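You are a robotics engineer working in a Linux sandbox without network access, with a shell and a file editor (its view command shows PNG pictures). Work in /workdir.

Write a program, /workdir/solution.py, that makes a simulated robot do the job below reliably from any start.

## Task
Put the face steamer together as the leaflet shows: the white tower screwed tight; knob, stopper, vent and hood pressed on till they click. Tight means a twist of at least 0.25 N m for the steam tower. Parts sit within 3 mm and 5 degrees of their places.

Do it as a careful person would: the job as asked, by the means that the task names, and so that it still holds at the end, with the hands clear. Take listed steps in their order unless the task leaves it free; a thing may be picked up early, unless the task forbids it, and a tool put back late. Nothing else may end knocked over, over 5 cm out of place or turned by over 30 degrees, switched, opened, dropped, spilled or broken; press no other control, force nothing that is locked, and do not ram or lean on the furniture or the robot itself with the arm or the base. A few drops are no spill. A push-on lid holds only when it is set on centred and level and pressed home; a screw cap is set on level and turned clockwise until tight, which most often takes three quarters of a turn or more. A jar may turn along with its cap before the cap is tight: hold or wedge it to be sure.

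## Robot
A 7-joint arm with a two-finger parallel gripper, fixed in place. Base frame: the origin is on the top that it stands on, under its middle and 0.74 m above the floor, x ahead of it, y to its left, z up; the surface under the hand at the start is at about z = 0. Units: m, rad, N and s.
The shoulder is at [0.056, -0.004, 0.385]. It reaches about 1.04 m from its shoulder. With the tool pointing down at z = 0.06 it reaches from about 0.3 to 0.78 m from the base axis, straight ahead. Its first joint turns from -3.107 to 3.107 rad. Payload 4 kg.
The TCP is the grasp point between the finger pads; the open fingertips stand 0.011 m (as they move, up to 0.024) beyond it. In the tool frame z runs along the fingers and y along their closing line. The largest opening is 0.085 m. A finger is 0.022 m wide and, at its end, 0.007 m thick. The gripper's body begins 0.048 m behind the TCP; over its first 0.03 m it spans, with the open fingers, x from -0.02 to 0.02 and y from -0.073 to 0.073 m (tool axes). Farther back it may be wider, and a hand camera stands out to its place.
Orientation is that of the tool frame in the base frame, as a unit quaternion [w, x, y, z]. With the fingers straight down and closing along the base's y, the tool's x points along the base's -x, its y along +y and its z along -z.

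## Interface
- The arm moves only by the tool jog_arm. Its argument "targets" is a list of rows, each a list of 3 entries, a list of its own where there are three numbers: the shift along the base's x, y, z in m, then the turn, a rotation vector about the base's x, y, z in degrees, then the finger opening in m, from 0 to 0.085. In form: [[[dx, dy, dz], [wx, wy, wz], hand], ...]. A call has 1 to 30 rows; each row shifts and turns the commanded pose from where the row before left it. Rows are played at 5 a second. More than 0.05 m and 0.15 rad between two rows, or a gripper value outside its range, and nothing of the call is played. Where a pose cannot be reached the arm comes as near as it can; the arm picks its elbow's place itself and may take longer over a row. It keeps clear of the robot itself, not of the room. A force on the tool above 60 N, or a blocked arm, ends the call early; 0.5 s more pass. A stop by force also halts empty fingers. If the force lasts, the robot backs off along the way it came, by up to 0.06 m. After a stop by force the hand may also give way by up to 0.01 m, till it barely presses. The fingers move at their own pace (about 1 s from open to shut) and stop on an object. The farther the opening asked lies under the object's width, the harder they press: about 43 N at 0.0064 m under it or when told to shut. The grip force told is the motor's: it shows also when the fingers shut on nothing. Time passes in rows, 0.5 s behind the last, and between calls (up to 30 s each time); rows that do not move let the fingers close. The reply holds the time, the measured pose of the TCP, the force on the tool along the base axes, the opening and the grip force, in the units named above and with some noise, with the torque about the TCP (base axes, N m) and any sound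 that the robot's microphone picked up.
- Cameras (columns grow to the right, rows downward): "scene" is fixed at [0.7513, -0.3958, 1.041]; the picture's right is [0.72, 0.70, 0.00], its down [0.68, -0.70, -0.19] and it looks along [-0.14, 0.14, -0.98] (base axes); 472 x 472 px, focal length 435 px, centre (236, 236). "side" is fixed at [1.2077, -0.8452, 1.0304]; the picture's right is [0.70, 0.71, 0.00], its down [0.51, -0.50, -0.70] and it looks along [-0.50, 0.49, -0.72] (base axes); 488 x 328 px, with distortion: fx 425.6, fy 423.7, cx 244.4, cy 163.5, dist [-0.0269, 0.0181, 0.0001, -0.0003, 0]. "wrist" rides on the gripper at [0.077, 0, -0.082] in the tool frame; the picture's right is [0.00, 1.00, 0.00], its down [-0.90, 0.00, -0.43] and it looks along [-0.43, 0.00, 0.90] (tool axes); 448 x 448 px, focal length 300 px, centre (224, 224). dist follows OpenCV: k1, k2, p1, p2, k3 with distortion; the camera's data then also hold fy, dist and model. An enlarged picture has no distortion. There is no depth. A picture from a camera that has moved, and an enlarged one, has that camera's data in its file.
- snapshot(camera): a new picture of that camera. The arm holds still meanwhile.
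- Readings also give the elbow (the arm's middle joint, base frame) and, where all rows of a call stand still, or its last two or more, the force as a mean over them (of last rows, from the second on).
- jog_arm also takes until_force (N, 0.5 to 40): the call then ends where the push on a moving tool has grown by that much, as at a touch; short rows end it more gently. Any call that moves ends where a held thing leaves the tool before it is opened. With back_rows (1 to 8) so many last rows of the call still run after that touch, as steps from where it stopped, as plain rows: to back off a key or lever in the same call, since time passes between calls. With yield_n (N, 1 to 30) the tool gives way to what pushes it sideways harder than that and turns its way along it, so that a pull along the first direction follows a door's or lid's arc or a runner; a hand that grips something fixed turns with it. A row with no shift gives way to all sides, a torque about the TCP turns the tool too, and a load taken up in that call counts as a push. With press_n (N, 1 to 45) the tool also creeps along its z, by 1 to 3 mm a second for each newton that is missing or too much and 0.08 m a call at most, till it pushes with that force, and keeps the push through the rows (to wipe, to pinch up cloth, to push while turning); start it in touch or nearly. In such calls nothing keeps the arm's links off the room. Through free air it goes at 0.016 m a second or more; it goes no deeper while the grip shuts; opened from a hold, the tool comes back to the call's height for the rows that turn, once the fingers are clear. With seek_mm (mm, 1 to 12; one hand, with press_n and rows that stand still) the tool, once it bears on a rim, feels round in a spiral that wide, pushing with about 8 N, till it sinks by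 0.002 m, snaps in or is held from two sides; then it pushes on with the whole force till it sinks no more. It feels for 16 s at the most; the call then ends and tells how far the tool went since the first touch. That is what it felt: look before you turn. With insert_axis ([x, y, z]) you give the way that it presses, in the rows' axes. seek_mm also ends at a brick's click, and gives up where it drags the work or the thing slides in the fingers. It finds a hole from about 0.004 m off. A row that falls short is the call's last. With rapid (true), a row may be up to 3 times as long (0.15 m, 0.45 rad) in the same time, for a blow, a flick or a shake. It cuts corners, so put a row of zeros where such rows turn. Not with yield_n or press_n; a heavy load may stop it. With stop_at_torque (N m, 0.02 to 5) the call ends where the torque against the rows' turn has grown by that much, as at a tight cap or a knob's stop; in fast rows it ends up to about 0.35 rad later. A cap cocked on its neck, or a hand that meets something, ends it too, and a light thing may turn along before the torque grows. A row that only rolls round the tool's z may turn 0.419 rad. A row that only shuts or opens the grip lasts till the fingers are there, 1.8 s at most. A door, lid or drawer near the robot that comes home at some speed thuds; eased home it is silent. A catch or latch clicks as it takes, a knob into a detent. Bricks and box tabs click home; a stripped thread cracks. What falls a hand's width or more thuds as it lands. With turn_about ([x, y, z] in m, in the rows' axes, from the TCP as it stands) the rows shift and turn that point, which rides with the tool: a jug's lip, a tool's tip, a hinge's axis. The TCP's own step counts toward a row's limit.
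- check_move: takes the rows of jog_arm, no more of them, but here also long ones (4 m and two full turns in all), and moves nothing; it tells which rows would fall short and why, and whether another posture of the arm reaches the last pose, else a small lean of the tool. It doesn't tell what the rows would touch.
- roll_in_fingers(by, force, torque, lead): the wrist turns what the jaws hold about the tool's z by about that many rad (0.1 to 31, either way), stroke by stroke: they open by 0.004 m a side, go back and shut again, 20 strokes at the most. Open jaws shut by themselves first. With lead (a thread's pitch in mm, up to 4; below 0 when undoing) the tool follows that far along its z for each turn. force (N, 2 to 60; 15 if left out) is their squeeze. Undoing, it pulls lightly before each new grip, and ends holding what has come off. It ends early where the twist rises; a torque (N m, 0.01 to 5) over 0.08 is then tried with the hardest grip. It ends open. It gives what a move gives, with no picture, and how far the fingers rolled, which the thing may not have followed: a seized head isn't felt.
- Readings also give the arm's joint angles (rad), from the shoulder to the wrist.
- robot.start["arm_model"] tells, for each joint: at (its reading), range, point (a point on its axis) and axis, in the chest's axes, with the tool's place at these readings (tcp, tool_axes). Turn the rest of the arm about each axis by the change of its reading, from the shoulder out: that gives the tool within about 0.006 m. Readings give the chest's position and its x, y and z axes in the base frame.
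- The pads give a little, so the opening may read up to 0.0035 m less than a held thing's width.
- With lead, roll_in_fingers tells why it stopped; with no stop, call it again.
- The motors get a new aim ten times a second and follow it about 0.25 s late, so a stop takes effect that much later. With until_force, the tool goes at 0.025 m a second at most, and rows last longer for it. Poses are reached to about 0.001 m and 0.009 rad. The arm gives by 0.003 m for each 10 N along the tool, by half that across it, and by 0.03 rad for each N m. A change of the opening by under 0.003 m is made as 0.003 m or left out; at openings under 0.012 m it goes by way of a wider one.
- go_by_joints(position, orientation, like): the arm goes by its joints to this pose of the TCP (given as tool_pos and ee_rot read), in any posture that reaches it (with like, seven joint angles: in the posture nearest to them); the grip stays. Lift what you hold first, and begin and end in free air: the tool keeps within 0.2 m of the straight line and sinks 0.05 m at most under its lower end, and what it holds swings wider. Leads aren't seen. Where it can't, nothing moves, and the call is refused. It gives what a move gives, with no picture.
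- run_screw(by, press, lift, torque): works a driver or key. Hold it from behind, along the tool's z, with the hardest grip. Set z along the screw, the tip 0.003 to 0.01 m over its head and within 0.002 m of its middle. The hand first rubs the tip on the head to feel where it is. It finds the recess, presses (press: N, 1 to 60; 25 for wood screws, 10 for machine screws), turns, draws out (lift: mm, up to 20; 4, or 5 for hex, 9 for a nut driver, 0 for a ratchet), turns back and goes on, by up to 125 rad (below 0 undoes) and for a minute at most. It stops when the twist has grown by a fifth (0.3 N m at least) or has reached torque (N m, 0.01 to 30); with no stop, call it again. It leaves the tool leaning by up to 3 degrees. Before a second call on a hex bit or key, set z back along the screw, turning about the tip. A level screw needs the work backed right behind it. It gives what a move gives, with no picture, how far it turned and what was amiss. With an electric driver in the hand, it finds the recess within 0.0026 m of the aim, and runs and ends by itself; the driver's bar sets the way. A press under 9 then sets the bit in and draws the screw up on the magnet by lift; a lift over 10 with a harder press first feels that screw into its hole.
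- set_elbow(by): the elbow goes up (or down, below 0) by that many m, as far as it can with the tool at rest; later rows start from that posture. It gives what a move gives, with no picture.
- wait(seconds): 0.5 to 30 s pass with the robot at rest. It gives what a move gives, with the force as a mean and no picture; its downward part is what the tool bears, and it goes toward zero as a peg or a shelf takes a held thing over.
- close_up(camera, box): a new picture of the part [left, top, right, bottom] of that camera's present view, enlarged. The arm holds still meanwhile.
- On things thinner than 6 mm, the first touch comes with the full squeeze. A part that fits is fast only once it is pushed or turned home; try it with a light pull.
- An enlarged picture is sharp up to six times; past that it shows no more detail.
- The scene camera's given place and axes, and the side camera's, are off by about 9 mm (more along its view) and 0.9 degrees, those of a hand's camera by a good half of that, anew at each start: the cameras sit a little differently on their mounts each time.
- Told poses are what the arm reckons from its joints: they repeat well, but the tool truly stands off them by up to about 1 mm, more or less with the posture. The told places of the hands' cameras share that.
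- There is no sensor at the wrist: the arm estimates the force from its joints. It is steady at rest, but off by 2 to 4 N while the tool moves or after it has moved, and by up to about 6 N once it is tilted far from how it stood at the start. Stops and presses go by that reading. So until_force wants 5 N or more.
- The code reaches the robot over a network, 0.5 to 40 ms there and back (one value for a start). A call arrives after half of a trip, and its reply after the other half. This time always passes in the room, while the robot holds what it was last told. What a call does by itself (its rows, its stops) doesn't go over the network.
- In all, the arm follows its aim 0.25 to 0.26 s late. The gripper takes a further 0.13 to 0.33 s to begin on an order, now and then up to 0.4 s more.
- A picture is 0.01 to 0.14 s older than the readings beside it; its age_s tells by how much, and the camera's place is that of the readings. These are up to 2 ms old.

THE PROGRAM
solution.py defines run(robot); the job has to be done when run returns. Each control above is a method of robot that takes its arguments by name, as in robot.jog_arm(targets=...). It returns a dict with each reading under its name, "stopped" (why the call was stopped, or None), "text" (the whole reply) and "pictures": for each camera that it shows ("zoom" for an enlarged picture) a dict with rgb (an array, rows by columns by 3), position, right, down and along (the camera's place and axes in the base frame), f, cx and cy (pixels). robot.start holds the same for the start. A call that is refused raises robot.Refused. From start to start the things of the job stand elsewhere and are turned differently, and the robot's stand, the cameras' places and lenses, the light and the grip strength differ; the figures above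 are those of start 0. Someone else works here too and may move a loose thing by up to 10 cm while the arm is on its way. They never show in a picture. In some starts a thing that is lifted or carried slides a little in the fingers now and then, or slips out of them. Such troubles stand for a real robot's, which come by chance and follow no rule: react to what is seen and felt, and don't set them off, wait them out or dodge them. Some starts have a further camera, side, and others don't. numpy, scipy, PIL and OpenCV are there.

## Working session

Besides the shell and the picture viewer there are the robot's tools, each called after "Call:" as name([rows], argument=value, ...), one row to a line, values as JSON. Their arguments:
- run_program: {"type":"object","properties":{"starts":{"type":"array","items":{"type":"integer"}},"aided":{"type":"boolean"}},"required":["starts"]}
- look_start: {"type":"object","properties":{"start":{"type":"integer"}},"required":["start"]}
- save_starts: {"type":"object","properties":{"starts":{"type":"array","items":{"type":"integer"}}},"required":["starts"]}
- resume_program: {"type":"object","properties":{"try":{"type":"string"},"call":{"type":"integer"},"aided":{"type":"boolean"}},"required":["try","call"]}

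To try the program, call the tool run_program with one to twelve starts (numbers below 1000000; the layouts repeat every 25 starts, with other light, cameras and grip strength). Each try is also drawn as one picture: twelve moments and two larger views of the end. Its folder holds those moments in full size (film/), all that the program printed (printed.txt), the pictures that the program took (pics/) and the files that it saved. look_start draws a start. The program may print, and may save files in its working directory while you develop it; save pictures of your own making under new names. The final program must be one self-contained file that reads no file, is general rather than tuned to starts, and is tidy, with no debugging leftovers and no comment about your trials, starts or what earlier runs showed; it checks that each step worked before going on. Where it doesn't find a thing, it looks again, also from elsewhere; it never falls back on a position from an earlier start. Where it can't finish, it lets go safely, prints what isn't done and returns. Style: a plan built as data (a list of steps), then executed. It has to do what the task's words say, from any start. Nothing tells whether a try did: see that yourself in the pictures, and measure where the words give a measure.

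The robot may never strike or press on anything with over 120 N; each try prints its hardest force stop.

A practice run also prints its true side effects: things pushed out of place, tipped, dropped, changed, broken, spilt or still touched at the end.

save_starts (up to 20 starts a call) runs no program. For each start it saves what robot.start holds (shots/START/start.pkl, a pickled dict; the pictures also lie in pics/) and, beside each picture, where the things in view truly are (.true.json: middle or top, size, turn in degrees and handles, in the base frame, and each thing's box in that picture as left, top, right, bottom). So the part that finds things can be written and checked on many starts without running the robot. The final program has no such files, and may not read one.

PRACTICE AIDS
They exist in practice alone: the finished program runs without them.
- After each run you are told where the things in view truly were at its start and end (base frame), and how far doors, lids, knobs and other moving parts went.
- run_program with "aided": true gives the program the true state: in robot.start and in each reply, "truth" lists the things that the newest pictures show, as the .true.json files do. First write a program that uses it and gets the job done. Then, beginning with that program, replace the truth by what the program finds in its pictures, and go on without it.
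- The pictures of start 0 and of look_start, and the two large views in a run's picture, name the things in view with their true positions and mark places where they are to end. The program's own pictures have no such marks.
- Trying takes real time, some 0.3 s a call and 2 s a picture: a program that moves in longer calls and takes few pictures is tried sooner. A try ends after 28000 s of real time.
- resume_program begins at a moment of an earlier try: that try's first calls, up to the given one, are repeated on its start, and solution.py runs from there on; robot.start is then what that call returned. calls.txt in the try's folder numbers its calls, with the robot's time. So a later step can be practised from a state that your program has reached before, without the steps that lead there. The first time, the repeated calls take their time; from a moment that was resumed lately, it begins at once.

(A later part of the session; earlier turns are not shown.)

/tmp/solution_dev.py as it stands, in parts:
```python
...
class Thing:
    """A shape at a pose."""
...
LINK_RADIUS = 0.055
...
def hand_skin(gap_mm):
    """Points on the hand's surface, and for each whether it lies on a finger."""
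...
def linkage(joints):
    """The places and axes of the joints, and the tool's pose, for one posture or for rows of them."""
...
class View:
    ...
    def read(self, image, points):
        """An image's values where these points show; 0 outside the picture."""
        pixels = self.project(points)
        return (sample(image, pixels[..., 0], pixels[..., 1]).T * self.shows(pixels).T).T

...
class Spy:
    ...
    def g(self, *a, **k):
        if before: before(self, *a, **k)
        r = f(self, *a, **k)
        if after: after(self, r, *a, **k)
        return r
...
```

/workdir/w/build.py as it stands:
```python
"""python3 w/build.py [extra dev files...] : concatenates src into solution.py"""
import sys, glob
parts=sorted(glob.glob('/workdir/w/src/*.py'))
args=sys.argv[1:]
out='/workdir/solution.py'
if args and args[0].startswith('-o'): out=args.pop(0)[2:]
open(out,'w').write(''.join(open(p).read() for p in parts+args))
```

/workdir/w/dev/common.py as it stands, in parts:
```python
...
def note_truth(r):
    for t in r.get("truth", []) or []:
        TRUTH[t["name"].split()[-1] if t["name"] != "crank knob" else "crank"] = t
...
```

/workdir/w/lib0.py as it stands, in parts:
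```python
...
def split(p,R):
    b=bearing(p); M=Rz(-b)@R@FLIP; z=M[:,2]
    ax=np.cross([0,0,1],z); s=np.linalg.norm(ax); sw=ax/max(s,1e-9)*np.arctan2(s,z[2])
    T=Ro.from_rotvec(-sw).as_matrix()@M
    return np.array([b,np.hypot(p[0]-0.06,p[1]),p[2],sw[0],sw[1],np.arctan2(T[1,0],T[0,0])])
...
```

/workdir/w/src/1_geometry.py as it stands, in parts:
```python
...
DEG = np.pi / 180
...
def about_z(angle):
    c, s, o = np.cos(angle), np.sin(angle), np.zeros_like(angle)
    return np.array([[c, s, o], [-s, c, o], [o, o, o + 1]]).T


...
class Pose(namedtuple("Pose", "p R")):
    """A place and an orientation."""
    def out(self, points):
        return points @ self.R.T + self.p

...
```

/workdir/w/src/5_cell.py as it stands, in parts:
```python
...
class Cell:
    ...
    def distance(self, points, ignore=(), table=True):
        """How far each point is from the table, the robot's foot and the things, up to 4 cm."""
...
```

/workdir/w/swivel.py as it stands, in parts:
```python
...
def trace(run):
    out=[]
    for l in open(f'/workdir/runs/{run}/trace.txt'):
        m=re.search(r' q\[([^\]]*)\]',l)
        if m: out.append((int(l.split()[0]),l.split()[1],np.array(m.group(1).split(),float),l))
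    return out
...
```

```bash
cd /workdir; cat w/src/3_vision.py w/src/3b_detect.py
```

```text
# ------------------------------------------------------------------------------------- vision

class View:
    """A picture and its camera. `mount` holds the camera's offset from its told pose."""

    def __init__(self, picture, mount, gap=None):
        self.rgb, self.f, self.mount, self.gap = picture["rgb"], picture["f"], mount, gap
        self.middle = np.array([picture["cx"], picture["cy"]]) - 0.5
        axes = np.column_stack([picture[key] for key in ("right", "down", "along")])
        self.told = Pose(np.array(picture["position"]), Rotation.from_matrix(axes).as_matrix())
        self.tool = None if gap is None else self.told.times(CAMERA.inverse())
        self.gradients = {}

    @property
    def eye(self):
        return self.told.times(Pose(self.mount[:3], turn(self.mount[3:])))

    @cached_property
    def light(self):
        return np.log(self.rgb.astype(np.float32) + 20)

    @cached_property
    def colours(self):
        """Redness, blueness and brightness, each against the picture's usual one."""
        red, green, blue = cv2.split(cv2.GaussianBlur(self.light, (0, 0), 0.8))
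        colours = np.dstack([red - green, blue - green, (red + green + blue) / 3])
        return colours - np.median(colours[:2 * len(colours) // 3], (0, 1))

    @cached_property
    def detail(self):
        """How surely (0 to 1) each pixel lies at an edge or in a pattern."""
        band = norm(cv2.GaussianBlur(self.light, (0, 0), 1) - cv2.GaussianBlur(self.light, (0, 0), 2.5))
        return band ** 2 / (band ** 2 + max(0.03, 4 * np.median(band)) ** 2)

    def read(self, image, points):
        """An image's values where these points show; 0 outside the picture."""
        pixels = self.project(points)
        return (sample(image, pixels[..., 0], pixels[..., 1]).T * self.shows(pixels).T).T

    def uncovered(self, bodies):
        """An image that is 0 where these bodies, each given by its corners, show, and else 1."""
        image = np.ones(self.rgb.shape[:2], np.float32)
        for corners in bodies:
            corners = corners[self.eye.into(corners)[:, 2] > 0.02]
            if len(corners) > 2:
                pixels = self.project(corners).clip(-9999, 9999).astype(np.int32)
                cv2.fillConvexPoly(image, cv2.convexHull(pixels), 0)
        return image

    def project(self, points):
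        local = self.eye.into(points)
        return self.middle + self.f * local[..., :2] / np.maximum(local[..., 2:], 1e-3)

    def at_height(self, pixels, height):
        """Where the rays through these pixels come down to this height."""
        eye = self.eye
        flat = (pixels - self.middle) / self.f
        rays = np.concatenate([flat, np.ones_like(flat[..., :1])], -1) @ eye.R.T
        return eye.p + rays * (height - eye.p[2]) / np.minimum(rays[..., 2:], -1e-3)

    def shows(self, pixels, border=3):
        return ((pixels > border) & (pixels < np.array(self.rgb.shape[1::-1]) - 1 - border)).all(-1)

    def pixel_size(self, point):
        return max(self.eye.into(point)[2], 0.02) / self.f

    def blur_for(self, length, point):
        """The blur, in pixels, for matching edges to about this length at this point."""
        return 2 ** (round(2 * np.log2(max(1.0, length / self.pixel_size(point)))) / 2)

    def normals(self, points, directions):
        along = unit(self.project(points + directions * 1e-4) - self.project(points))
        return along[..., ::-1] * [-1, 1]

    def edge_strength(self, pixels, normals, blur):
        """How surely (0 to 1) and how strongly an edge with this normal passes each pixel."""
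        if blur not in self.gradients:
            band = (cv2.GaussianBlur(self.light, (0, 0), blur)
                    - cv2.GaussianBlur(self.light, (0, 0), 3 * blur))
            slopes = [cv2.Sobel(band, cv2.CV_32F, *order, scale=blur / 2) for order in ((1, 0), (0, 1))]
            self.gradients[blur] = slopes, max(0.025, 3 * np.median(np.abs(slopes[0][::3, ::3])))
        slopes, noise = self.gradients[blur]
        dx, dy = (sample(slope, pixels[..., 0], pixels[..., 1]) for slope in slopes)
        nx, ny = normals[..., :1].astype(np.float32), normals[..., 1:].astype(np.float32)
        strength = np.maximum(norm(dx * nx + dy * ny) - norm(dy * nx - dx * ny), 0) / 3 ** 0.5
        return strength ** 2 / (strength ** 2 + noise ** 2), strength

    def nearest_edges(self, pixels, normals, blur):
        """The offset along each normal to the most likely edge nearby, and a weight for it."""
        steps = np.linspace(-3, 3, 13)
        probes = pixels[:, None] + normals[:, None] * steps[:, None] * blur
        sure, strength = self.edge_strength(probes, normals[:, None], blur)
        before, here, after = strength[:, :-2], strength[:, 1:-1], strength[:, 2:]
        peak = (here >= before) & (here > after)
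        best = np.arange(len(pixels)), np.argmax(peak * here * np.exp(-steps[1:-1] ** 2 / 6), 1)
        between = (before - after)[best] / np.minimum((before - 2 * here + after)[best], -1e-9) / 4
        return (steps[1:-1][best[1]] + between * peak[best]) * blur, (peak * sure[:, 1:-1])[best]

    def in_sight(self, points, thing, others):
        """Which of a thing's points show, and what share that is of those that face the camera."""
        rays = unit(self.eye.p - points)[:, None]
        depths = np.r_[np.arange(0.0006, 0.004, 0.0008), np.arange(0.004, 2 * thing.shape.size, 0.003)]
        facing = thing.distance(points[:, None] + rays * depths[:, None]).min(1) > -0.00015
        seen = facing & self.shows(self.project(points))
        if self.tool is not None:
            seen &= ~self.behind_hand(points)
        for other in others:
            nearest = (rays[:, 0] * (other.centre - points)).sum(1)
            passing = points + rays[:, 0] * np.maximum(nearest, 0)[:, None]
            close = seen & (norm(passing - other.centre) < other.shape.size)
            if other.name not in (thing.name, "leaflet") and close.any():
                depths = np.arange(-other.shape.size, other.shape.size, 0.003)
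                depths = np.maximum(nearest[close, None] + depths, 0.002)
                probes = points[close, None] + rays[close] * depths[..., None]
                seen[close] = other.distance(probes).min(1) > 0.0004
        return seen, seen.sum() / max(facing.sum(), 1)

    def behind_hand(self, points):
        start = self.tool.into(self.eye.p)
        ray = self.tool.into(points) - start + 1e-9
        hidden = np.zeros(len(points), bool)
        for centre, half in hand_boxes(round(self.gap / MM))[:9]:
            ends = [(centre + sign * (half + 0.001) - start) / ray for sign in (-1, 1)]
            enter, leave = np.minimum(*ends).max(1), np.maximum(*ends).min(1)
            hidden |= (enter < leave) & (enter < 1) & (leave > 0)
        return hidden

    def edges(self, thing, others, count):
        """Points on a thing's visible edges, their directions, and the share not hidden or cut off."""
        step = 20 * thing.shape.size / count
        points, directions = thing.shape.outline(thing.pose.into(self.eye.p), step)
        points, directions = thing.pose.out(points), directions @ thing.pose.R.T
        seen, share = self.in_sight(points, thing, others)
        return points[seen], directions[seen], share


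def freedom(shift, spin=(0, 0, 0), axes=np.eye(3)):
    """How far a fit may be expected to shift (mm) and turn (degrees) a thing along these axes."""
    return np.kron(np.eye(2), axes) * np.r_[np.multiply(shift, MM), np.multiply(spin, DEG)]


ON_TABLE = freedom((10, 10, 0), (0, 0, 10))
COARSE, FINE = (0.002, 0.002, 0.001, 0.0005, 0.0005), (0.0005, 0.00025, 0.00025, 0.00025)


def refine(thing, views, others, free, lengths, mount_free=None):
    """Move a thing, and with mount_free the views' camera too, till its edges lie on the pictures'."""
    spread = np.zeros(6) if mount_free is None else mount_free
    total = np.zeros(12)
    for length in lengths:
        slopes, offsets, weights, blurs = [], [], [], []
        for view in views:
            points, directions, _ = view.edges(thing, others, 400)
            if len(points) < 10:
                continue
            eye, blur = view.eye, view.blur_for(length, thing.centre)
            normals = view.normals(points, directions)
            offset, weight = view.nearest_edges(view.project(points), normals, blur)
            local = eye.into(points)
            pull = np.c_[normals, -(normals * local[:, :2]).sum(1) / local[:, 2]] * view.f / local[:, 2:]
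            world = pull @ eye.R.T
            slopes.append(np.c_[np.c_[world, np.cross(points - thing.centre, world)] @ free,
                                -np.c_[pull, np.cross(local, pull)] * spread])
            offsets.append(offset)
            weights.append(weight)
            blurs.append(np.full(len(points), blur))
        if not slopes:
            return
        blur = np.concatenate(blurs)
        slope, offset = np.vstack(slopes) / blur[:, None], np.concatenate(offsets) / blur
        step = np.zeros(12)
        for _ in range(6):
            weight = 0.5 * np.concatenate(weights) / (1 + ((offset - slope @ step) / 0.7) ** 2)
            step = np.linalg.solve(slope.T @ (slope * weight[:, None]) + np.eye(12),
                                   slope.T @ (weight * offset) - total)
        total += step
        move = free @ step[:6]
        thing.pose = thing.pose.turned(move[3:], thing.centre).shifted(move[:3])
        views[0].mount += spread * step[6:]


def edge_match(thing, view, others, length=0.0005):
    """The share of a thing's visible edges that the picture shows, and how much of it is in view."""
    points, directions, share = view.edges(thing, others, 300)
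    if len(points) < 10:
        return 0.0, 0.0
    blur = view.blur_for(length, thing.centre)
    offset, weight = view.nearest_edges(view.project(points), view.normals(points, directions), blur)
    return (weight * np.exp(-(offset / blur) ** 2 / 2)).mean(), share


def best_shifts(thing, view, others, reach, step, axes=np.eye(3)[:2], count=3):
    """The shifts along two axes, within reach, at which a thing's edges match best, with scores."""
    points, directions, _ = view.edges(thing, others, 110)
    if len(points) < 10:
        return []
    shifts = level_grid(reach, reach, step)[..., :2] @ axes
    pixels = view.project(points + shifts[:, :, None])
    blur = view.blur_for(0.6 * step, thing.centre)
    sure, strength = view.edge_strength(pixels, view.normals(points, directions), blur)
    scores = ((sure + strength / (strength + 0.2)) * view.shows(pixels)).mean(-1).astype(np.float32)
    peaks = np.argwhere(scores >= cv2.dilate(scores, np.ones((5, 5))))
    peaks = sorted(map(tuple, peaks), key=lambda peak: -scores[peak])[:count]
    return [(scores[peak], shifts[peak]) for peak in peaks]



# ------------------------------------------------------------------------------------- detection

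# Redness and blueness of the paints, and the tilts (degrees) at which things rest, usual one first.
PURPLE, YELLOW, TEAL, BLUE = (0.1, 0.26), (0.08, -0.36), (-0.34, -0.05), (-0.24, 0.16)
WHITE, GREY = (0.0, 0.0), (-0.015, 0.035)
Looks = namedtuple("Looks", "paint tilts")
LOOKS = {
    "base": Looks(WHITE, (0,)),
    "hood": Looks(PURPLE, (0, 66, 180)),
    "tank": Looks(BLUE, (0, 90, 180)),
    "vent": Looks(PURPLE, (0, 97, 180)),
    "tower": Looks(PURPLE, (90, 0, 180)),
    "seal": Looks(TEAL, (0,)),
    "wick": Looks(YELLOW, (0, 90)),
    "knob": Looks(PURPLE, (0, 90, 180)),
    "filter": Looks(GREY, (0, 90)),
    "cup": Looks(GREY, (0, 80, 180)),
    "stopper": Looks(GREY, (0, 64, 90, 180)),
}
TOWER_BAND = 0.0164  # the tower is white above this height
ROUGH = freedom((10, 10, 4), (0, 0, 10))


def like_paint(colours, paint):
    return np.exp(-(norm(colours[..., :2] - paint) / (0.12 + 0.2 * norm(paint))) ** 2)


def colour_match(thing, view, others):
    """How well (0 to 1) the picture shows a thing's paint where the thing would be."""
    skin = thing.shape.skin[::1 + len(thing.shape.skin) // 200]
    points = thing.pose.out(skin)
    seen, _ = view.in_sight(points, thing, others)
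    white = (skin[:, 2] > TOWER_BAND) & (thing.name == "tower")
    shares = [like_paint(view.read(view.colours, points[seen & zone]), paint).mean()
              for zone, paint in ((white, WHITE), (~white, LOOKS[thing.name].paint))
              if (seen & zone).any()]
    return min(shares, default=0.0)


def hints(view, name, uncovered, middle, count):
    """The places round a middle, and at its level, where a picture most suggests a thing."""
    shape, paint = SHAPES[name], LOOKS[name].paint
    sign = like_paint(view.colours, paint).astype(np.float32)
    if paint == WHITE:
        sign *= np.clip(view.colours[..., 2] / 0.25, 0, 1) * (0.5 + view.detail)
    elif paint == GREY:
        sign *= view.detail * np.clip(0.5 - view.colours[..., 2] / 0.4, 0, 1)
    step = shape.radius / 5 + 0.001
    grid = view.at_height(view.middle, middle[2] + shape.centre[2]) + level_grid(0.7, 0.7, step)
    sign = cv2.GaussianBlur(view.read(sign * uncovered, grid), (0, 0), 0.7 * shape.radius / step)
    sign *= np.exp(-(norm(grid - middle) / 0.56) ** 6) * (box_distance(grid, *STAND) > 0.01)
    peaks = (sign >= cv2.dilate(sign, np.ones((7, 7)))) & (sign > max(0.03, 0.25 * sign.max()))
    return list(grid[peaks][np.argsort(-sign[peaks])[:count]] - UP * shape.centre[2])


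def resting(name, place, tilt, heading):
    """A thing that rests on this place, with its middle right over it."""
    shape, R = SHAPES[name], about_z(heading) @ about_y(tilt)
    lowest = (shape.skin @ R[2]).min() if tilt else 0.0
    return Thing(name, Pose(np.r_[(place - R @ shape.centre)[:2], place[2] - lowest], R))


def likeness(thing, view, others):
    edges, share = edge_match(thing, view, others)
    return edges * colour_match(thing, view, others) * min(1, share / 0.5)


def collides(thing, others):
    return any(other.distance(thing.skin).min() < -0.005 for other in others
               if other.name not in (thing.name, "leaflet"))


def candidates(view, name, places, tilts, others, free):
    """Poses near these places at which a picture may show a thing, with their likeness, best first."""
    size, rough = SHAPES[name].size, []
    step = np.clip(size / 12, 0.002, 0.005)
    for place, tilt in itertools.product(places, tilts):
        turns = 36 if name == "base" else 24 if 0 < tilt < 180 else 1
        for heading in np.arange(turns) * 2 * np.pi / turns:
            thing = resting(name, place, tilt * DEG, heading)
            for score, shift in best_shifts(thing, view, [], min(size, 0.06), step, count=1):
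                thing.pose = thing.pose.shifted(shift)
                rough.append((score, thing))
    rough = sorted(rough, key=lambda entry: -entry[0])[:20]
    rough = [(score * colour_match(thing, view, others), thing) for score, thing in rough
             if not collides(thing, others)]
    found = []
    for _, thing in sorted(rough, key=lambda entry: -entry[0])[:4]:
        refine(thing, [view], others, free, (step, step / 2) + COARSE[2:])
        found.append((likeness(thing, view, others), thing))
    return sorted(found, key=lambda entry: -entry[0])


def leaflet_signs(view, uncovered):
    """An image of how printed and how white each place is, and whether it can be seen."""
    pixel = view.pixel_size(view.at_height(view.middle, 0))

    def closed(image, width):
        disc = cv2.getStructuringElement(cv2.MORPH_ELLIPSE, (int(width / pixel) | 1,) * 2)
        return cv2.morphologyEx(image, cv2.MORPH_CLOSE, disc)

    white = view.colours[..., 2] - norm(view.colours[..., :2])
    paper = np.clip((closed(white, 0.035) + 0.1) / 0.15, 0, 1)
    printed = closed(cv2.GaussianBlur(view.detail, (0, 0), 1), 0.035)
    return np.dstack([printed * paper, closed(white, 0.012), uncovered]).astype(np.float32)


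def best_leaflet(views, signs, origin, headings, offsets, margin):
    """Of these headings, and offsets in the leaflet's axes, the pose that looks most like the card."""
    shape, poses = SHAPES["leaflet"], []
    face = shape.on_face(np.array(list(itertools.product(np.linspace(-0.85, 0.85, 8),
                                                         np.linspace(0.1, 0.9, 5)))))
    rim, along = shape.outline(None, 0.035)
    inward = margin * np.cross(along, unit(np.cross(*shape.FACE)))
    for R in map(about_z, headings):
        places, score = origin + offsets @ R.T, 0
        for view, image in zip(views, signs):
            card, inside, outside = (view.read(image, places[:, None] + points @ R.T)
                                     for points in (face, rim + inward, rim - inward))
            rise = np.clip((inside[..., 1] - outside[..., 1]) / 0.15, -1, 1) - 0.5 * outside[..., 0] - 0.1
            score = score + (((card[..., 0] - 0.2) * card[..., 2]).sum(1)
                             + (rise * inside[..., 2] * outside[..., 2]).sum(1))
        poses.append((score.max(), Pose(places[score.argmax()], R)))
    return max(poses, key=lambda entry: entry[0])[1]


def find_leaflet(views, signs, middle):
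    """The leaflet: a white, printed card that faces the middle of the work."""
    rough = best_leaflet(views, signs, middle, np.arange(0, 360, 4) * DEG,
                         level_grid(0.45, 0.21, 0.015).reshape(-1, 3) + [0, 0.4, 0], 0.01)
    headings = np.arctan2(rough.R[1, 0], rough.R[0, 0]) + np.arange(-6, 7) * DEG
    return Thing("leaflet", best_leaflet(views, signs, rough.p, headings,
                                         level_grid(0.024, 0.024, 0.003).reshape(-1, 3), 0.005))
```

```bash
cd /workdir; ls runs | tail -20; cat w/dev/common.py w/dev/watch.py; cat w/rep.py; sed -n 245,265p runs/039_start18/trace.txt
```

```text
037_start10
037_start11
037_start15
037_start16
037_start6
037_start7
038_start1
038_start11
038_start17
038_start18
038_start2
038_start5
039_start18
039_start25
039_start29
039_start3
039_start33
039_start34
039_start37
039_start38


import pickle, time
TRUTH = {}
LOG = []
def note_truth(r):
    for t in r.get("truth", []) or []:
        TRUTH[t["name"].split()[-1] if t["name"] != "crank knob" else "crank"] = t
def true_thing(name):
    t = TRUTH[name]
    R = about_z(t["yaw"] * DEG)
    if name == "tower" and t["tilt"] > 45:
        R = R @ about_y(90.0 * DEG)
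    return Thing(name, Pose(np.array(t["centre"]) - R @ UP * SHAPES[name].height / 2, R))
_call = Arm.call
STD = ('time_s','tool_pos','ee_rot','contact_force','wrist_torque','finger_gap','grip_force','joint','elbow','chest','stops so far')
def show(arm, tag=''):
    l = arm.reading
    print(f"{tag} t{l['time_s']} p{np.round(np.array(l['tool_pos'])*1000,1)} F{l['contact_force']} M{l['wrist_torque']} gap{l['finger_gap']} {l['grip_force']} {(l['stopped'] or '')[:50]}", [x[:60] for x in l['text'].split('\n') if not x.startswith(STD + ('stopped', 'hardest', 'mean'))] or '')
_look = Arm.look
class Spy:
    def __init__(s, robot):
        s.r = robot; s.n = 0; note_truth(robot.start)
        pics = robot.start.setdefault('pictures', {})
        for c in ('scene', 'wrist'):
            if c not in pics:
                r = robot.snapshot(camera=c); pics[c] = r['pictures'][c]; note_truth(r)
    def __getattr__(s, k):
        v = getattr(s.r, k)
        if k in ("start", "Refused"): return v
        def f(**a):
            r = v(**a); s.n += 1; note_truth(r)
            rows = a.get('targets'); d = np.round(np.sum([x[0] for x in rows], 0) * 1000, 1) if rows else ''
            o = {x: y for x, y in a.items() if x not in ('targets', 'like', 'box')}
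            extra = [x[:110] for x in r['text'].split('\n') if not x.startswith(STD)] if k not in ('snapshot', 'close_up') else ''
            with open('trace.txt', 'a') as fh:
                fh.write(f"{s.n} {k} {len(rows) if rows else ''} {d} {round(rows[-1][2],4) if rows else ''} {o or ''} | t{r.get('time_s')} p{np.round(np.array(r.get('tool_pos',0))*1000,1)} F{r.get('contact_force')} M{r.get('wrist_torque')} g{r.get('finger_gap')} {r.get('grip_force')} q{np.round(r.get('joint angles',0),2)} {extra}\n")
            return r
        return f
def look(self, *a, **k):
    v = _look(self, *a, **k)
    LOG.append(dict(n=self.robot.n, rgb=v.rgb, f=v.f, cx=v.middle[0] + .5, cy=v.middle[1] + .5, position=v.told.p, right=v.told.R[:, 0], down=v.told.R[:, 1], along=v.told.R[:, 2], gap=v.gap, mount=v.mount.copy(), truth=dict(TRUTH)))
    return v
Arm.look = look
def overlay(view, things, others=()):
    S = 2
    im = cv2.resize(view.rgb, None, fx=S, fy=S, interpolation=cv2.INTER_CUBIC)
    for t in things:
        pts, _, _ = view.edges(t, list(others), 300)
        for u, v in view.project(pts):
            cv2.circle(im, (int((u + .5) * S * 16 - 8), int((v + .5) * S * 16 - 8)), 14, (255, 0, 0), -1, cv2.LINE_AA, 4)
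    return im
def save_overlay(name, view, things, others=()):
    cv2.imwrite(name + ".jpg", overlay(view, things, others)[..., ::-1], [1, 88])

import traceback
def err(thing):
    T = TRUTH.get(thing.name)
    if not T: return 'no truth'
    return f"err{np.round((thing.centre - (UP*0 + T['centre']))[:2 if thing.name in ('base','leaflet') else 3] * 1000).astype(int)} tilt{thing.tilt / DEG:.0f}/{T['tilt']}"
def wrapm(cls, name, after=None, before=None):
    f = getattr(cls, name)
    def g(self, *a, **k):
        if before: before(self, *a, **k)
        r = f(self, *a, **k)
        if after: after(self, r, *a, **k)
        return r
    setattr(cls, name, g)
LAST = {}
_em = edge_match
def edge_match(thing, view, others, length=0.0005):
    r = _em(thing, view, others, length); LAST[thing.name] = np.round(r, 2); LAST['view'] = view; LAST['others'] = others; return r
def say(job, *a):
    with open('say.txt', 'a') as fh: print(f"[{job.arm.robot.n}]", *a, file=fh)
def shot(job, tag, *things):
    save_overlay(f"{job.arm.robot.n:04d}_{tag}", LAST['view'], things, LAST['others'])
def a_confirm(job, r, thing, *a):
    say(job, 'confirm', thing.name, r, LAST[thing.name], err(thing)); shot(job, 'confirm_' + thing.name, thing)
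wrapm(Survey, 'confirm', a_confirm)
def a_track(job, r, name, view):
    if not r and LAST[name][1] > 0.15: say(job, 'track fails', name, LAST[name], err(job.things[name]))
wrapm(Survey, 'track', a_track)
wrapm(Survey, 'place_leaflet', lambda job, r, s: say(job, 'leaflet', err(job.things['leaflet']), np.round(job.arm.mounts['scene'][:3] * 1000), (np.round(turn_between(true_thing('leaflet').pose.R, job.things['leaflet'].pose.R)[2] / DEG, 1) if 'leaflet' in TRUTH else '')))
wrapm(Survey, 'calibrate', lambda job, r: say(job, 'mount', np.round(job.arm.mounts['wrist'] * 1000, 1), LAST['base'], err(job.things['base'])))
wrapm(Survey, 'vantage', lambda job, r, t, *a: say(job, 'visit', np.round(t, 2), r is not None, sorted(job.lost)))
wrapm(Survey, 'look_round', lambda job, r: say(job, 'surveyed', job.arm.reading['time_s'], 'cpu', round(time.process_time()), [(n, err(t)) for n, t in job.things.items()]))
def a_sight(job, r, part, *a):
    LOG[-1]['fit'] = (part.name, tuple(part.pose))
    say(job, 'sight', part.name, LAST[part.name], err(part), 'gap', job.arm.gap, job.arm.grip_force); shot(job, 'sight_' + part.name, part)
wrapm(Job, 'sight', a_sight)
wrapm(Job, 'pick', before=lambda job, r: say(job, 'PICK', r.part.name, f'cost {r.cost:.2f} lean {np.arccos(-r.grasp.tool.R[2,2])/DEG:.0f} tool {np.arccos(-r.tool.R[2,2])/DEG:.0f}', np.round(r.tool.p, 3), np.round(r.grasp.tool.p * 1000, 1), round(r.grasp.opened, 4)))
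def b_hold(job): job._h = job.in_hand
def a_hold(job, r):
    d = job.in_hand.p - job._h.p; p = job.held
    say(job, 'hold', p.name, np.round(_em(p, LAST['view'], LAST['others']), 2), round(job.first_match, 2), 'slid', np.round(d * 1000, 1), np.round(turn_between(job._h.R, job.in_hand.R) / DEG, 1), err(p), f'foot {job.foot_height():.1f}', TRUTH[p.name]['foot_top_z'], job.arm.gap, job.arm.grip_force); shot(job, 'hold_' + p.name, p)
wrapm(Job, 'check_hold', a_hold, b_hold)
def a_seat(job, r, step):
    say(job, 'seat', LAST['base'], err(job.things['base'])); shot(job, 'seat_' + step.part, job.things['base'])
wrapm(Job, 'sight_seat', a_seat)
def a_on(job, r, step):
    T = TRUTH[step.part]; say(job, 'on seat', step.part, np.round(_em(r, LAST['view'], LAST['others']), 2), f'z {r.pose.p[2] * 1000:.1f} tilt {r.tilt/DEG:.1f} true', T['foot_top_z'], T['tilt'])
wrapm(Job, 'see_on_seat', lambda job, r, step: (a_on(job, r, step), shot(job, 'on_' + step.part, r)))
wrapm(Job, 'take_in_hand', lambda job, r, p: r and say(job, 'in hand', p.name, np.round(job.in_hand.p * 1000, 1), np.round((job.first_fit.p - job.in_hand.p) * 1000, 1)))
wrapm(Job, 'put_down', lambda job, r: say(job, 'put down', np.round(job.arm.tool.p, 3)))
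wrapm(Job, 'twist', lambda job, r, t: say(job, 'twist', len(t), r, job.arm.reading['wrist_torque'], np.round(job.arm.tool.p[2] * 1000, 1)))
wrapm(Job, 'back_off', before=lambda job, step: say(job, 'BACK OFF', sys.exc_info()[1]))
wrapm(Job, 'assemble', lambda job, r, s: say(job, 'DONE', s.part, job.arm.reading['time_s'], 'cpu', round(time.process_time())))
import sys
_run = run
def run(robot):
    try:
        _run(Spy(robot))
    except Exception:
        print(traceback.format_exc()[-900:])
    finally:
        pickle.dump(LOG, open('log.pkl', 'wb')); pickle.dump(TRUTH, open('end.pkl', 'wb'))
"""rep.py run [starts]: anomalies of a run"""
import sys, glob, re, os
run=sys.argv[1]
dirs=[f'/workdir/runs/{run}_start{s}' for s in sys.argv[2:]] or sorted(glob.glob(f'/workdir/runs/{run}_start*'))
nums=lambda t:[float(x) for x in re.findall(r'-?\d+\.?\d*',t)]
for d in dirs:
    L=open(d+'/say.txt').read().replace('np.float64','').split('\n'); T=open(d+'/trace.txt').read().split('\n')
    out=[]; done=[]; lo={}
    for l in L:
        w=l.split()
        if len(w)<2: continue
        e=re.search(r'err\[([^\]]*)\]',l); e=max(map(abs,nums(e.group(1)))) if e else 0
        if w[1]=='DONE': done.append(f"{w[2][:4]}{w[0]}")
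        elif w[1]=='BACK' and 'None' not in l: out.append(l)
        elif w[1]=='confirm' and ((w[3]=='True' and e>12) or (w[3]=='False' and e<6 and nums(l)[2]>0.4)): out.append(l)
        elif w[1]=='leaflet' and e>15: out.append(l)
        elif w[1]=='surveyed': done.append(f"survey{w[0]}")
        elif w[1]=='sight' and (e>2 or nums(l)[1]<0.42): out.append(l)
        elif w[1]=='seat' and (e>1 or nums(l)[1]<0.45): out.append(l)
        elif w[1]=='hold':
            sl=nums(l[l.index('slid'):l.index('err')] if 'err' in l else l[l.index('slid'):])[:6]
            if max(map(abs,sl))>0.05 or e>2: out.append(l)
        elif w[1]=='on' and 'true' in l:
            n=nums(l)
            if n[1]<0.5 or abs(n[3]-n[5]*1000)>3.1 or abs(n[4]-n[7])>3.5: out.append(l)
        elif w[1]=='PICK' and nums(l)[1]>2.2: out.append(l)
        elif w[1]=='put': done.append('put')
        elif w[1]=='twist' and w[3]=='True': done.append('Mz%.2f'%nums(l)[4])
    for t in T:
        if 'seek_mm' in t: out.append(f"[{t.split()[0]}] seek")
        if 'thud' in t or 'crack' in t or 'above 60' in t or 'blocked' in t: out.append(f"[{t.split()[0]}] "+t[t.rindex('['):][:110])
    out.sort(key=lambda l:nums(l)[0])
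    print('==',os.path.basename(d),' '.join(done))
    for l in out[:int(os.environ.get('N',14))]: print('  ',re.sub(' +',' ',l)[:160])
    if len(out)>int(os.environ.get('N',14)): print('   ...',len(out))
    p=open(d+'/printed.txt').read()
    if 'Traceback' in p or 'Error' in p or 'Stopped' in p: print(p[-700:])
245 jog_arm 6 [ -0.1  -0.1 -62.9] 0.0716 {'until_force': 9} | t333.4 p[  51.6 -472.6   36. ] F[-1.0, 3.2, -0.7] M[-0.54, -0.16, 0.18] g0.0716 0.1 q[-2.27  1.21 -0.86  2.12  2.18  0.65  0.96] []
246 close_up    {'camera': 'wrist'} | tNone p0 FNone MNone gNone None q0 
247 jog_arm 1 [0.3 0.8 0. ] 0.0716  | t334.3 p[  51.7 -472.5   36. ] F[-0.7, 3.2, -0.5] M[-0.54, -0.11, 0.16] g0.0716 0.0 q[-2.27  1.21 -0.86  2.12  2.18  0.66  0.96] []
248 jog_arm 1 [0.3 0.7 0. ] 0.0716  | t335.0 p[  51.9 -471.1   36.1] F[-0.8, 2.3, 0.2] M[-0.44, -0.07, 0.12] g0.0716 0.0 q[-2.28  1.21 -0.86  2.13  2.19  0.66  0.96] []
249 jog_arm 1 [0. 0. 0.] 0.0576  | t336.1 p[  51.9 -471.1   36. ] F[-0.7, 2.0, 0.1] M[-0.4, -0.06, 0.12] g0.0576 0.0 q[-2.28  1.21 -0.86  2.13  2.19  0.66  0.96] ['mean force: [-0.74, 2.14, 0.14]']
250 jog_arm 1 [0. 0. 0.] 0.0456  | t337.9 p[  51.9 -471.1   36.2] F[-0.6, 2.1, 0.2] M[-0.41, -0.06, 0.11] g0.0524 30.8 q[-2.28  1.21 -0.86  2.13  2.18  0.66  0.96] ['mean force: [-0.74, 2.1, 0.36]']
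251 jog_arm 2 [0. 0. 0.] 0.0456  | t338.8 p[  51.9 -471.1   36.2] F[-0.8, 1.8, 0.5] M[-0.39, -0.08, 0.12] g0.0524 30.6 q[-2.28  1.21 -0.86  2.13  2.18  0.66  0.96] ['mean force: [-0.79, 1.96, 0.38]']
252 close_up    {'camera': 'wrist'} | tNone p0 FNone MNone gNone None q0 
253 jog_arm 3 [ 0.  0. 30.] 0.0456  | t340.2 p[  51.7 -471.5   66.4] F[-1.5, 2.7, -1.6] M[-0.68, -0.11, 0.07] g0.0524 31.3 q[-2.27  1.11 -0.87  2.14  2.09  0.6   1.  ] []
254 snapshot    {'camera': 'scene'} | tNone p0 FNone MNone gNone None q0 
255 jog_arm 4 [-0.   0.  77.3] 0.0456  | t341.7 p[  52.6 -471.   143.8] F[-1.3, 1.0, -3.4] M[-0.56, -0.23, 0.06] g0.0524 30.8 q[-2.28  0.86 -0.88  2.14  1.69  0.46  1.26] []
256 jog_arm 16 [-0.7 -0.4 16.2] 0.0456  | t345.5 p[  51.6 -471.2  159.8] F[0.4, 3.7, -3.1] M[-0.83, 0.11, -0.14] g0.0524 30.3 q[-2.29  0.81 -0.87  2.13  1.6   0.41  1.35] []
257 jog_arm 21 [-15.  -44.1   0.2] 0.0456  | t350.2 p[  35.8 -516.1  160.2] F[0.5, 3.7, -3.0] M[-0.89, 0.13, -0.19] g0.0524 30.5 q[-2.62  1.44 -1.32  2.31  2.49  0.98 -0.18] []
258 go_by_joints    {'position': [0.018860389410183642, -0.5587433638419403, 0.1600000000000001], 'orientation': [0.37243124494263535, 0.6243079526173457, -0.5138459508612345, 0.4555182618432881]} | t362.7 p[  19.2 -558.9  159.8] F[2.1, 4.2, -1.8] M[-0.67, 0.11, -0.45] g0.0524 30.2 q[-2.17  1.21 -0.3   2.29  0.53 -1.38  0.44] []
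259 go_by_joints    {'position': [0.018860389410183587, -0.5587433638419403, 0.15203403451239772], 'orientation': [0.37243124494263524, 0.624307952617346, -0.5138459508612346, 0.45551826184328803]} | t363.4 p[  19.1 -558.8  152. ] F[3.0, 3.5, -0.1] M[-0.42, 0.25, -0.47] g0.0524 30.8 q[-2.17  1.23 -0.3   2.28  0.54 -1.39  0.44] []
260 close_up    {'camera': 'wrist'} | tNone p0 FNone MNone gNone None q0 
261 jog_arm 9 [ -0.  -0. -99.] 0.0456 {'until_force': 9} | t368.0 p[  18.7 -558.6   53. ] F[-0.4, 1.7, -1.6] M[-0.46, 0.08, 0.06] g0.0524 30.2 q[-2.15  1.49 -0.24  2.11  0.61 -1.46  0.48] []
262 jog_arm 10 [  0.   0. -20.] 0.0456 {'until_force': 6} | t369.8 p[  18.8 -559.5   47.1] F[-0.5, 3.0, 0.4] M[-0.51, 0.09, -0.06] g0.0524 30.7 q[-2.15  1.5  -0.24  2.09  0.61 -1.47  0.48] ['stopped in row 7: the force on the tool changed by as much as was asked; the commanded pose now lies on the ro']
263 jog_arm 1 [0. 0. 0.] 0.0656  | t370.9 p[  18.6 -558.5   46.8] F[0.7, 2.2, -0.5] M[-0.37, 0.13, -0.17] g0.0664 0.1 q[-2.15  1.5  -0.24  2.09  0.61 -1.46  0.47] ['mean force: [0.48, 2.14, -0.31]']
264 jog_arm 3 [ 0.  0. 30.] 0.0656  | t372.0 p[  19.1 -558.4   77.3] F[-0.8, 2.3, -2.2] M[-0.63, -0.01, 0.06] g0.0664 0.2 q[-2.15  1.43 -0.25  2.16  0.59 -1.45  0.46] []
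265 jog_arm 3 [ 0.   0.  58.6] 0.0656  | t373.1 p[  19.2 -558.6  136.2] F[0.7, 3.4, -2.1] M[-0.74, -0.02, -0.32] g0.0664 0.0 q[-2.17  1.27 -0.28  2.26  0.55 -1.4   0.44] []
```

```bash
cd /workdir; cat w/data.py | head -40; cat /tmp/bt.py; python3 /tmp/bt.py 039_start18 base; grep -n "" runs/039_start18/say.txt | sed -n '/\[24[0-9]\]/,/\[27[0-9]\]/p' | cut -c1-200; ls runs/039_start18 | grep -v jpg; sed -n 250,265p runs/039_start18/calls.txt | cut -c1-300
```

```text
import sys, glob, json, pickle
exec(''.join(open(p).read() for p in sorted(glob.glob('/workdir/w/src/*.py'))))
exec(open('/workdir/w/dev/common.py').read())
def load(s):
    st = pickle.load(open(f'/workdir/shots/{s}/start.pkl', 'rb')); TRUTH.clear()
    for f in glob.glob(f'/workdir/shots/{s}/pics/*.true.json'):
        note_truth({'truth': json.load(open(f))['things']})
    return st
def logged(run):
    out = []
    for e in pickle.load(open(f'/workdir/runs/{run}/log.pkl', 'rb')):
        v = View(e, np.array(e['mount']), e['gap']); v.entry = e; out.append(v); TRUTH.update(e['truth'])
    return out
class FakeArm(Arm):
    def __init__(s, reading): s.reading = reading
import pickle,sys,numpy as np
log=pickle.load(open(f'runs/{sys.argv[1]}/log.pkl','rb')); last=None
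for e in log:
    t=e['truth'].get(sys.argv[2])
    if t:
        cur=np.r_[np.array(t['centre'][:2])*1000,t['yaw']]
        if last is None or abs(cur-last).max()>2.5: print(e['n'],cur,'after',n if last is not None else ''); last=cur
        n=e['n']
1 [ 137. -422.  -45.] after 
260 [ 155. -412.  -55.] after 254
72:[244] sight tower [0.71 0.81] err[1 0 0] tilt90/91 gap 0.0716 0.2
73:[246] sight tower [0.65 0.58] err[2 1 0] tilt90/91 gap 0.0716 0.1
74:[252] sight tower [0.65 0.59] err[2 0 0] tilt90/91 gap 0.0524 30.6
75:[252] in hand tower [-39.8   0.7  23.3] [-1.6  0.   0.5]
76:[260] hold tower [0.42 0.98] 0.67 slid [0. 0. 0.] [0. 0. 0.] err[-1 -1  1] tilt0/2 foot 107.0 [0.105, 0.181] 0.0524 30.8
77:[265] put down [ 0.019 -0.559  0.136]
78:[265] PICK tower cost 0.01 lean 0 tool 0 [ 0.02  -0.57   0.052] [ 0.  0. 52.] 0.0716
79:[270] track fails stopper [0.4  0.74] err[2 1 0] tilt0/0
calls.txt
end.pkl
film
film.png
log.pkl
pics
printed.txt
say.txt
solution.py
trace.txt
250 337.9 s jog_arm
251 338.8 s jog_arm
252 338.8 s close_up
253 340.2 s jog_arm
254 340.2 s snapshot
255 341.7 s jog_arm
256 345.5 s jog_arm
257 350.2 s jog_arm
258 362.7 s go_by_joints
259 363.4 s go_by_joints
260 363.4 s close_up
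261 368.0 s jog_arm
262 369.8 s jog_arm
263 370.9 s jog_arm
264 372.0 s jog_arm
265 373.1 s jog_arm
```

```bash
cd /workdir; cat > /tmp/c18.py <<'E'
exec(open('/workdir/w/data.py').read())
base=Thing('base',Pose(np.array([.137,-.422,0]),about_z(-45*DEG)))
Q=np.array([[-2.28,0.86,-0.88,2.14,1.69,0.46,1.26],[-2.29,0.81,-0.87,2.13,1.6,0.41,1.35],[-2.62,1.44,-1.32,2.31,2.49,0.98,-0.18],[-2.17,1.21,-0.3,2.29,0.53,-1.38,0.44]])
for a,b in zip(Q,Q[1:]):
    print('hop')
    for q in np.linspace(a,b,9):
        pl,_,tool=linkage(q)
        sh,el,wr=pl[1::2]
        fa=np.linspace(el,wr,10)
        pts=tool.out(hand_skin(52)[0])
        print(np.round(tool.p,3),np.round(tool.R[:,2],2),'elbow',np.round(el,2),'wrist',np.round(wr,2),'hand-base %.3f low %.3f fore %.3f'%(base.distance(pts).min(),pts[:,2].min(),base.distance(fa).min()-LINK_RADIUS))
E
python3 /tmp/c18.py; cat runs/039_start18/printed.txt | tail -20; grep -c go_by_joints runs/039_start18/calls.txt; grep -h "go_by_joints" runs/03[789]*/trace.txt | head -2
```

```text
hop
[ 0.052 -0.477  0.136] [ 0.1  -0.37 -0.92] elbow [-0.15 -0.24  0.66] wrist [ 0.02 -0.36  0.42] hand-base 0.075 low 0.106 fore 0.304
[ 0.051 -0.477  0.138] [ 0.11 -0.37 -0.92] elbow [-0.15 -0.24  0.66] wrist [ 0.02 -0.36  0.42] hand-base 0.076 low 0.108 fore 0.306
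[ 0.051 -0.478  0.14 ] [ 0.11 -0.38 -0.92] elbow [-0.15 -0.24  0.66] wrist [ 0.02 -0.36  0.42] hand-base 0.078 low 0.110 fore 0.308
[ 0.051 -0.478  0.142] [ 0.11 -0.38 -0.92] elbow [-0.15 -0.24  0.67] wrist [ 0.02 -0.36  0.43] hand-base 0.080 low 0.112 fore 0.310
[ 0.051 -0.479  0.144] [ 0.11 -0.38 -0.92] elbow [-0.14 -0.24  0.67] wrist [ 0.02 -0.36  0.43] hand-base 0.082 low 0.114 fore 0.312
[ 0.051 -0.479  0.146] [ 0.11 -0.38 -0.92] elbow [-0.14 -0.23  0.67] wrist [ 0.02 -0.36  0.43] hand-base 0.084 low 0.116 fore 0.314
[ 0.05  -0.48   0.148] [ 0.11 -0.38 -0.92] elbow [-0.14 -0.23  0.67] wrist [ 0.02 -0.36  0.43] hand-base 0.086 low 0.118 fore 0.316
[ 0.05 -0.48  0.15] [ 0.12 -0.38 -0.92] elbow [-0.14 -0.23  0.67] wrist [ 0.01 -0.36  0.43] hand-base 0.088 low 0.120 fore 0.318
[ 0.05  -0.481  0.152] [ 0.12 -0.39 -0.92] elbow [-0.14 -0.23  0.68] wrist [ 0.01 -0.36  0.44] hand-base 0.090 low 0.122 fore 0.320
hop
[ 0.05  -0.481  0.152] [ 0.12 -0.39 -0.92] elbow [-0.14 -0.23  0.68] wrist [ 0.01 -0.36  0.44] hand-base 0.090 low 0.122 fore 0.320
[ 0.048 -0.472  0.134] [ 0.12 -0.37 -0.92] elbow [-0.17 -0.24  0.65] wrist [ 0.01 -0.36  0.42] hand-base 0.070 low 0.103 fore 0.304
[ 0.047 -0.468  0.121] [ 0.13 -0.38 -0.92] elbow [-0.19 -0.24  0.62] wrist [ 0.01 -0.35  0.4 ] hand-base 0.055 low 0.089 fore 0.291
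[ 0.047 -0.468  0.112] [ 0.14 -0.41 -0.9 ] elbow [-0.21 -0.24  0.6 ] wrist [ 0.   -0.34  0.39] hand-base 0.045 low 0.079 fore 0.280
[ 0.049 -0.473  0.108] [ 0.15 -0.45 -0.88] elbow [-0.23 -0.24  0.57] wrist [ 0.   -0.34  0.38] hand-base 0.041 low 0.074 fore 0.272
[ 0.05  -0.482  0.109] [ 0.16 -0.5  -0.85] elbow [-0.25 -0.24  0.54] wrist [-0.   -0.33  0.37] hand-base 0.043 low 0.074 fore 0.266
[ 0.049 -0.494  0.115] [ 0.18 -0.56 -0.81] elbow [-0.27 -0.23  0.5 ] wrist [-0.01 -0.32  0.37] hand-base 0.050 low 0.079 fore 0.261
[ 0.047 -0.508  0.127] [ 0.18 -0.64 -0.75] elbow [-0.29 -0.22  0.47] wrist [-0.01 -0.31  0.36] hand-base 0.060 low 0.089 fore 0.259
[ 0.04  -0.523  0.145] [ 0.18 -0.71 -0.68] elbow [-0.3  -0.21  0.44] wrist [-0.01 -0.3   0.36] hand-base 0.079 low 0.105 fore 0.259
hop
[ 0.04  -0.523  0.145] [ 0.18 -0.71 -0.68] elbow [-0.3  -0.21  0.44] wrist [-0.01 -0.3   0.36] hand-base 0.079 low 0.105 fore 0.259
[ 0.121 -0.439  0.087] [ 0.41 -0.44 -0.8 ] elbow [-0.29 -0.23  0.45] wrist [-0.01 -0.3   0.33] hand-base -0.001 low 0.052 fore 0.236
[ 0.185 -0.364  0.076] [ 0.61 -0.21 -0.77] elbow [-0.27 -0.24  0.46] wrist [-0.   -0.3   0.31] hand-base 0.007 low 0.047 fore 0.217
[ 0.232 -0.324  0.095] [ 0.76 -0.09 -0.65] elbow [-0.26 -0.26  0.48] wrist [-0.  -0.3  0.3] hand-base 0.049 low 0.072 fore 0.202
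[ 0.259 -0.331  0.121] [ 0.85 -0.13 -0.51] elbow [-0.24 -0.28  0.49] wrist [-0.   -0.29  0.28] hand-base 0.065 low 0.095 fore 0.191
[ 0.256 -0.379  0.138] [ 0.86 -0.3  -0.42] elbow [-0.22 -0.29  0.5 ] wrist [-0.01 -0.29  0.27] hand-base 0.065 low 0.110 fore 0.185
[ 0.214 -0.448  0.14 ] [ 0.75 -0.54 -0.38] elbow [-0.2  -0.3   0.51] wrist [-0.02 -0.28  0.26] hand-base 0.046 low 0.113 fore 0.183
[ 0.132 -0.515  0.139] [ 0.52 -0.78 -0.36] elbow [-0.18 -0.32  0.52] wrist [-0.03 -0.27  0.25] hand-base 0.053 low 0.114 fore 0.185
[ 0.018 -0.559  0.154] [ 0.19 -0.93 -0.31] elbow [-0.16 -0.33  0.53] wrist [-0.04 -0.27  0.25] hand-base 0.095 low 0.125 fore 0.189
knob: in place
filter: in place
seal: it has slid too far in the fingers
seal: in place
tower: the base has been moved
tower: in place
cup: in place
wick: in place
tank: in place
stopper: in place
vent: in place
hood: in place
68
4 go_by_joints    {'position': [0.3277789304276235, -0.03456073522131651, 0.2850000000000001], 'orientation': [2.738059448485286e-18, 0.3732100867063938, 0.9277468572733653, -8.824331784759588e-18]} | t4.3 p[328.2 -35.  284.9] F[-0.6, -1.4, 1.6] M[0.2, 0.06, 0.13] g0.0851 0.1 q[-1.05  0.2  -1.04  2.19  0.23  0.86  2.24] []
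5 go_by_joints    {'position': [0.2984488133822412, -0.12665766221038932, 0.2849999999999999], 'orientation': [-1.8201522626173555e-17, 0.6924889700891541, 0.7214284623612118, -3.7155330879872995e-17]} | t6.2 p[ 298.6 -126.9  284.7] F[-0.6, -1.4, 2.1] M[0.03, 0.04, 0.11] g0.0851 0.1 q[-1.4   0.2  -1.02  2.19  0.22  0.86  1.86] []
```

```bash
cd /workdir; cat > /tmp/long.py <<'E'
import glob,re,numpy as np
for d in sorted(glob.glob('runs/03[6789]_start*')):
    try: T=open(d+'/trace.txt').read().split('\n')
    except: continue
    t0=0;q0=None
    for l in T:
        m=re.search(r'\| t([\d.]+) .* q\[([^\]]*)\]',l)
        if not m: continue
        t=float(m.group(1)); q=np.array(m.group(2).split(),float)
        if 'go_by_joints' in l and q0 is not None:
            dq=abs(q-q0).max()
            if t-t0>2.5+2.5*dq: print(d[5:],l.split()[0],'dt %.1f dq %.2f'%(t-t0,dq),q0,q, re.search(r' g([\d.]+ [\d.-]+)',l[l.index('|'):]).group(1))
        t0,q0=t,q
E
python3 /tmp/long.py | head -40
```

```text
039_start18 258 dt 12.5 dq 2.36 [-2.62  1.44 -1.32  2.31  2.49  0.98 -0.18] [-2.17  1.21 -0.3   2.29  0.53 -1.38  0.44] 0.0524 30.2
```

```bash
cd /workdir; python3 - <<'E'
p='w/dev/common.py'; s=open(p).read()
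old="            r = v(**a); s.n += 1; note_truth(r)\n"
new="""            try:
                r = v(**a)
            except s.r.Refused as e:
                with open('trace.txt', 'a') as fh: fh.write(f"{s.n} REFUSED {k} {np.round(a.get('like', 0), 3)} {np.round(a.get('position', 0), 3)} {e}\\n")
                raise
            s.n += 1; note_truth(r)
"""
assert old in s; open(p,'w').write(s.replace(old,new))
p='w/rep.py'; s=open(p).read()
s=s.replace("        if 'seek_mm' in t:","        if 'REFUSED' in t: out.append(f'[{t.split()[0]}] '+t[t.rindex(']'):][:150]); continue\n        if 'seek_mm' in t:"); open(p,'w').write(s)
E
python3 w/build.py w/dev/common.py w/dev/watch.py; grep -l "" runs/03[789]*/trace.txt | while read f; do n=$(awk '$2=="jog_arm" && $3>=10 && $0 !~ /until_force|press_n/' $f | wc -l); echo $f $n; done | head -30
```

```text
runs/037_start10/trace.txt 5
runs/037_start11/trace.txt 1
runs/037_start15/trace.txt 5
runs/037_start16/trace.txt 5
runs/037_start6/trace.txt 5
runs/037_start7/trace.txt 5
runs/038_start1/trace.txt 5
runs/038_start11/trace.txt 7
runs/038_start17/trace.txt 5
runs/038_start18/trace.txt 0
runs/038_start2/trace.txt 6
runs/038_start5/trace.txt 5
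runs/039_start18/trace.txt 7
runs/039_start25/trace.txt 6
runs/039_start29/trace.txt 6
runs/039_start3/trace.txt 5
runs/039_start33/trace.txt 5
runs/039_start34/trace.txt 6
runs/039_start37/trace.txt 7
runs/039_start38/trace.txt 5
```

Call:
run_program(starts=[18], aided=true)

```text
start 18: the program ran to its end; ended at 791 s after 577 calls; force stops 0; side effects: none; picture: runs/040_start18/film.png
truly, at the start (base frame, m): steamer base middle [0.137, -0.422, 0.036], turned -45.0 degrees; scale filter middle [-0.007, -0.569, 0.029], turned 47.0 degrees; teal boiler seal middle [0.186, -0.199, 0.004], turned -16.0 degrees; aroma cup middle [-0.028, -0.361, 0.015], turned -125.0 degrees; lemon scent wick middle [0.031, -0.281, 0.018], turned 50.0 degrees; blue water tank middle [0.207, -0.337, 0.046], turned 31.0 degrees; timer knob middle [0.28, -0.394, 0.008], turned 36.0 degrees; steam tower middle [0.05, -0.48, 0.027], turned 67.0 degrees; purple steam vent middle [0.202, -0.706, 0.018], turned 14.0 degrees; steam hood middle [0.38, -0.567, 0.033], turned 10.0 degrees; tank stopper middle [0.163, -0.579, 0.01], turned -163.0 degrees
truly, at the end (base frame, m): steamer base middle [0.164, -0.367, 0.036], turned -31.0 degrees; scale filter middle [0.132, -0.338, 0.058], turned 76.0 degrees; teal boiler seal middle [0.132, -0.339, 0.056], turned -79.0 degrees; aroma cup middle [0.132, -0.339, 0.127], turned -109.0 degrees; lemon scent wick middle [0.132, -0.339, 0.134], turned 65.0 degrees; blue water tank middle [0.213, -0.383, 0.074], turned 92.0 degrees; timer knob middle [0.152, -0.403, 0.062], turned 35.0 degrees; steam tower middle [0.132, -0.339, 0.097], turned 139.0 degrees; purple steam vent middle [0.132, -0.339, 0.139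], turned 15.0 degrees; steam hood middle [0.132, -0.339, 0.16], turned -5.0 degrees; tank stopper middle [0.213, -0.383, 0.121], turned -148.0 degrees; steamer leaflet middle [0.497, -0.345, 0.133], turned -44.0 degrees
knob: in place
filter: in place
seal: in place
tower: the base has been moved
tower: in place
cup: in place
wick: in place
tank: in place
stopper: in place
vent: in place
hood: in place
```

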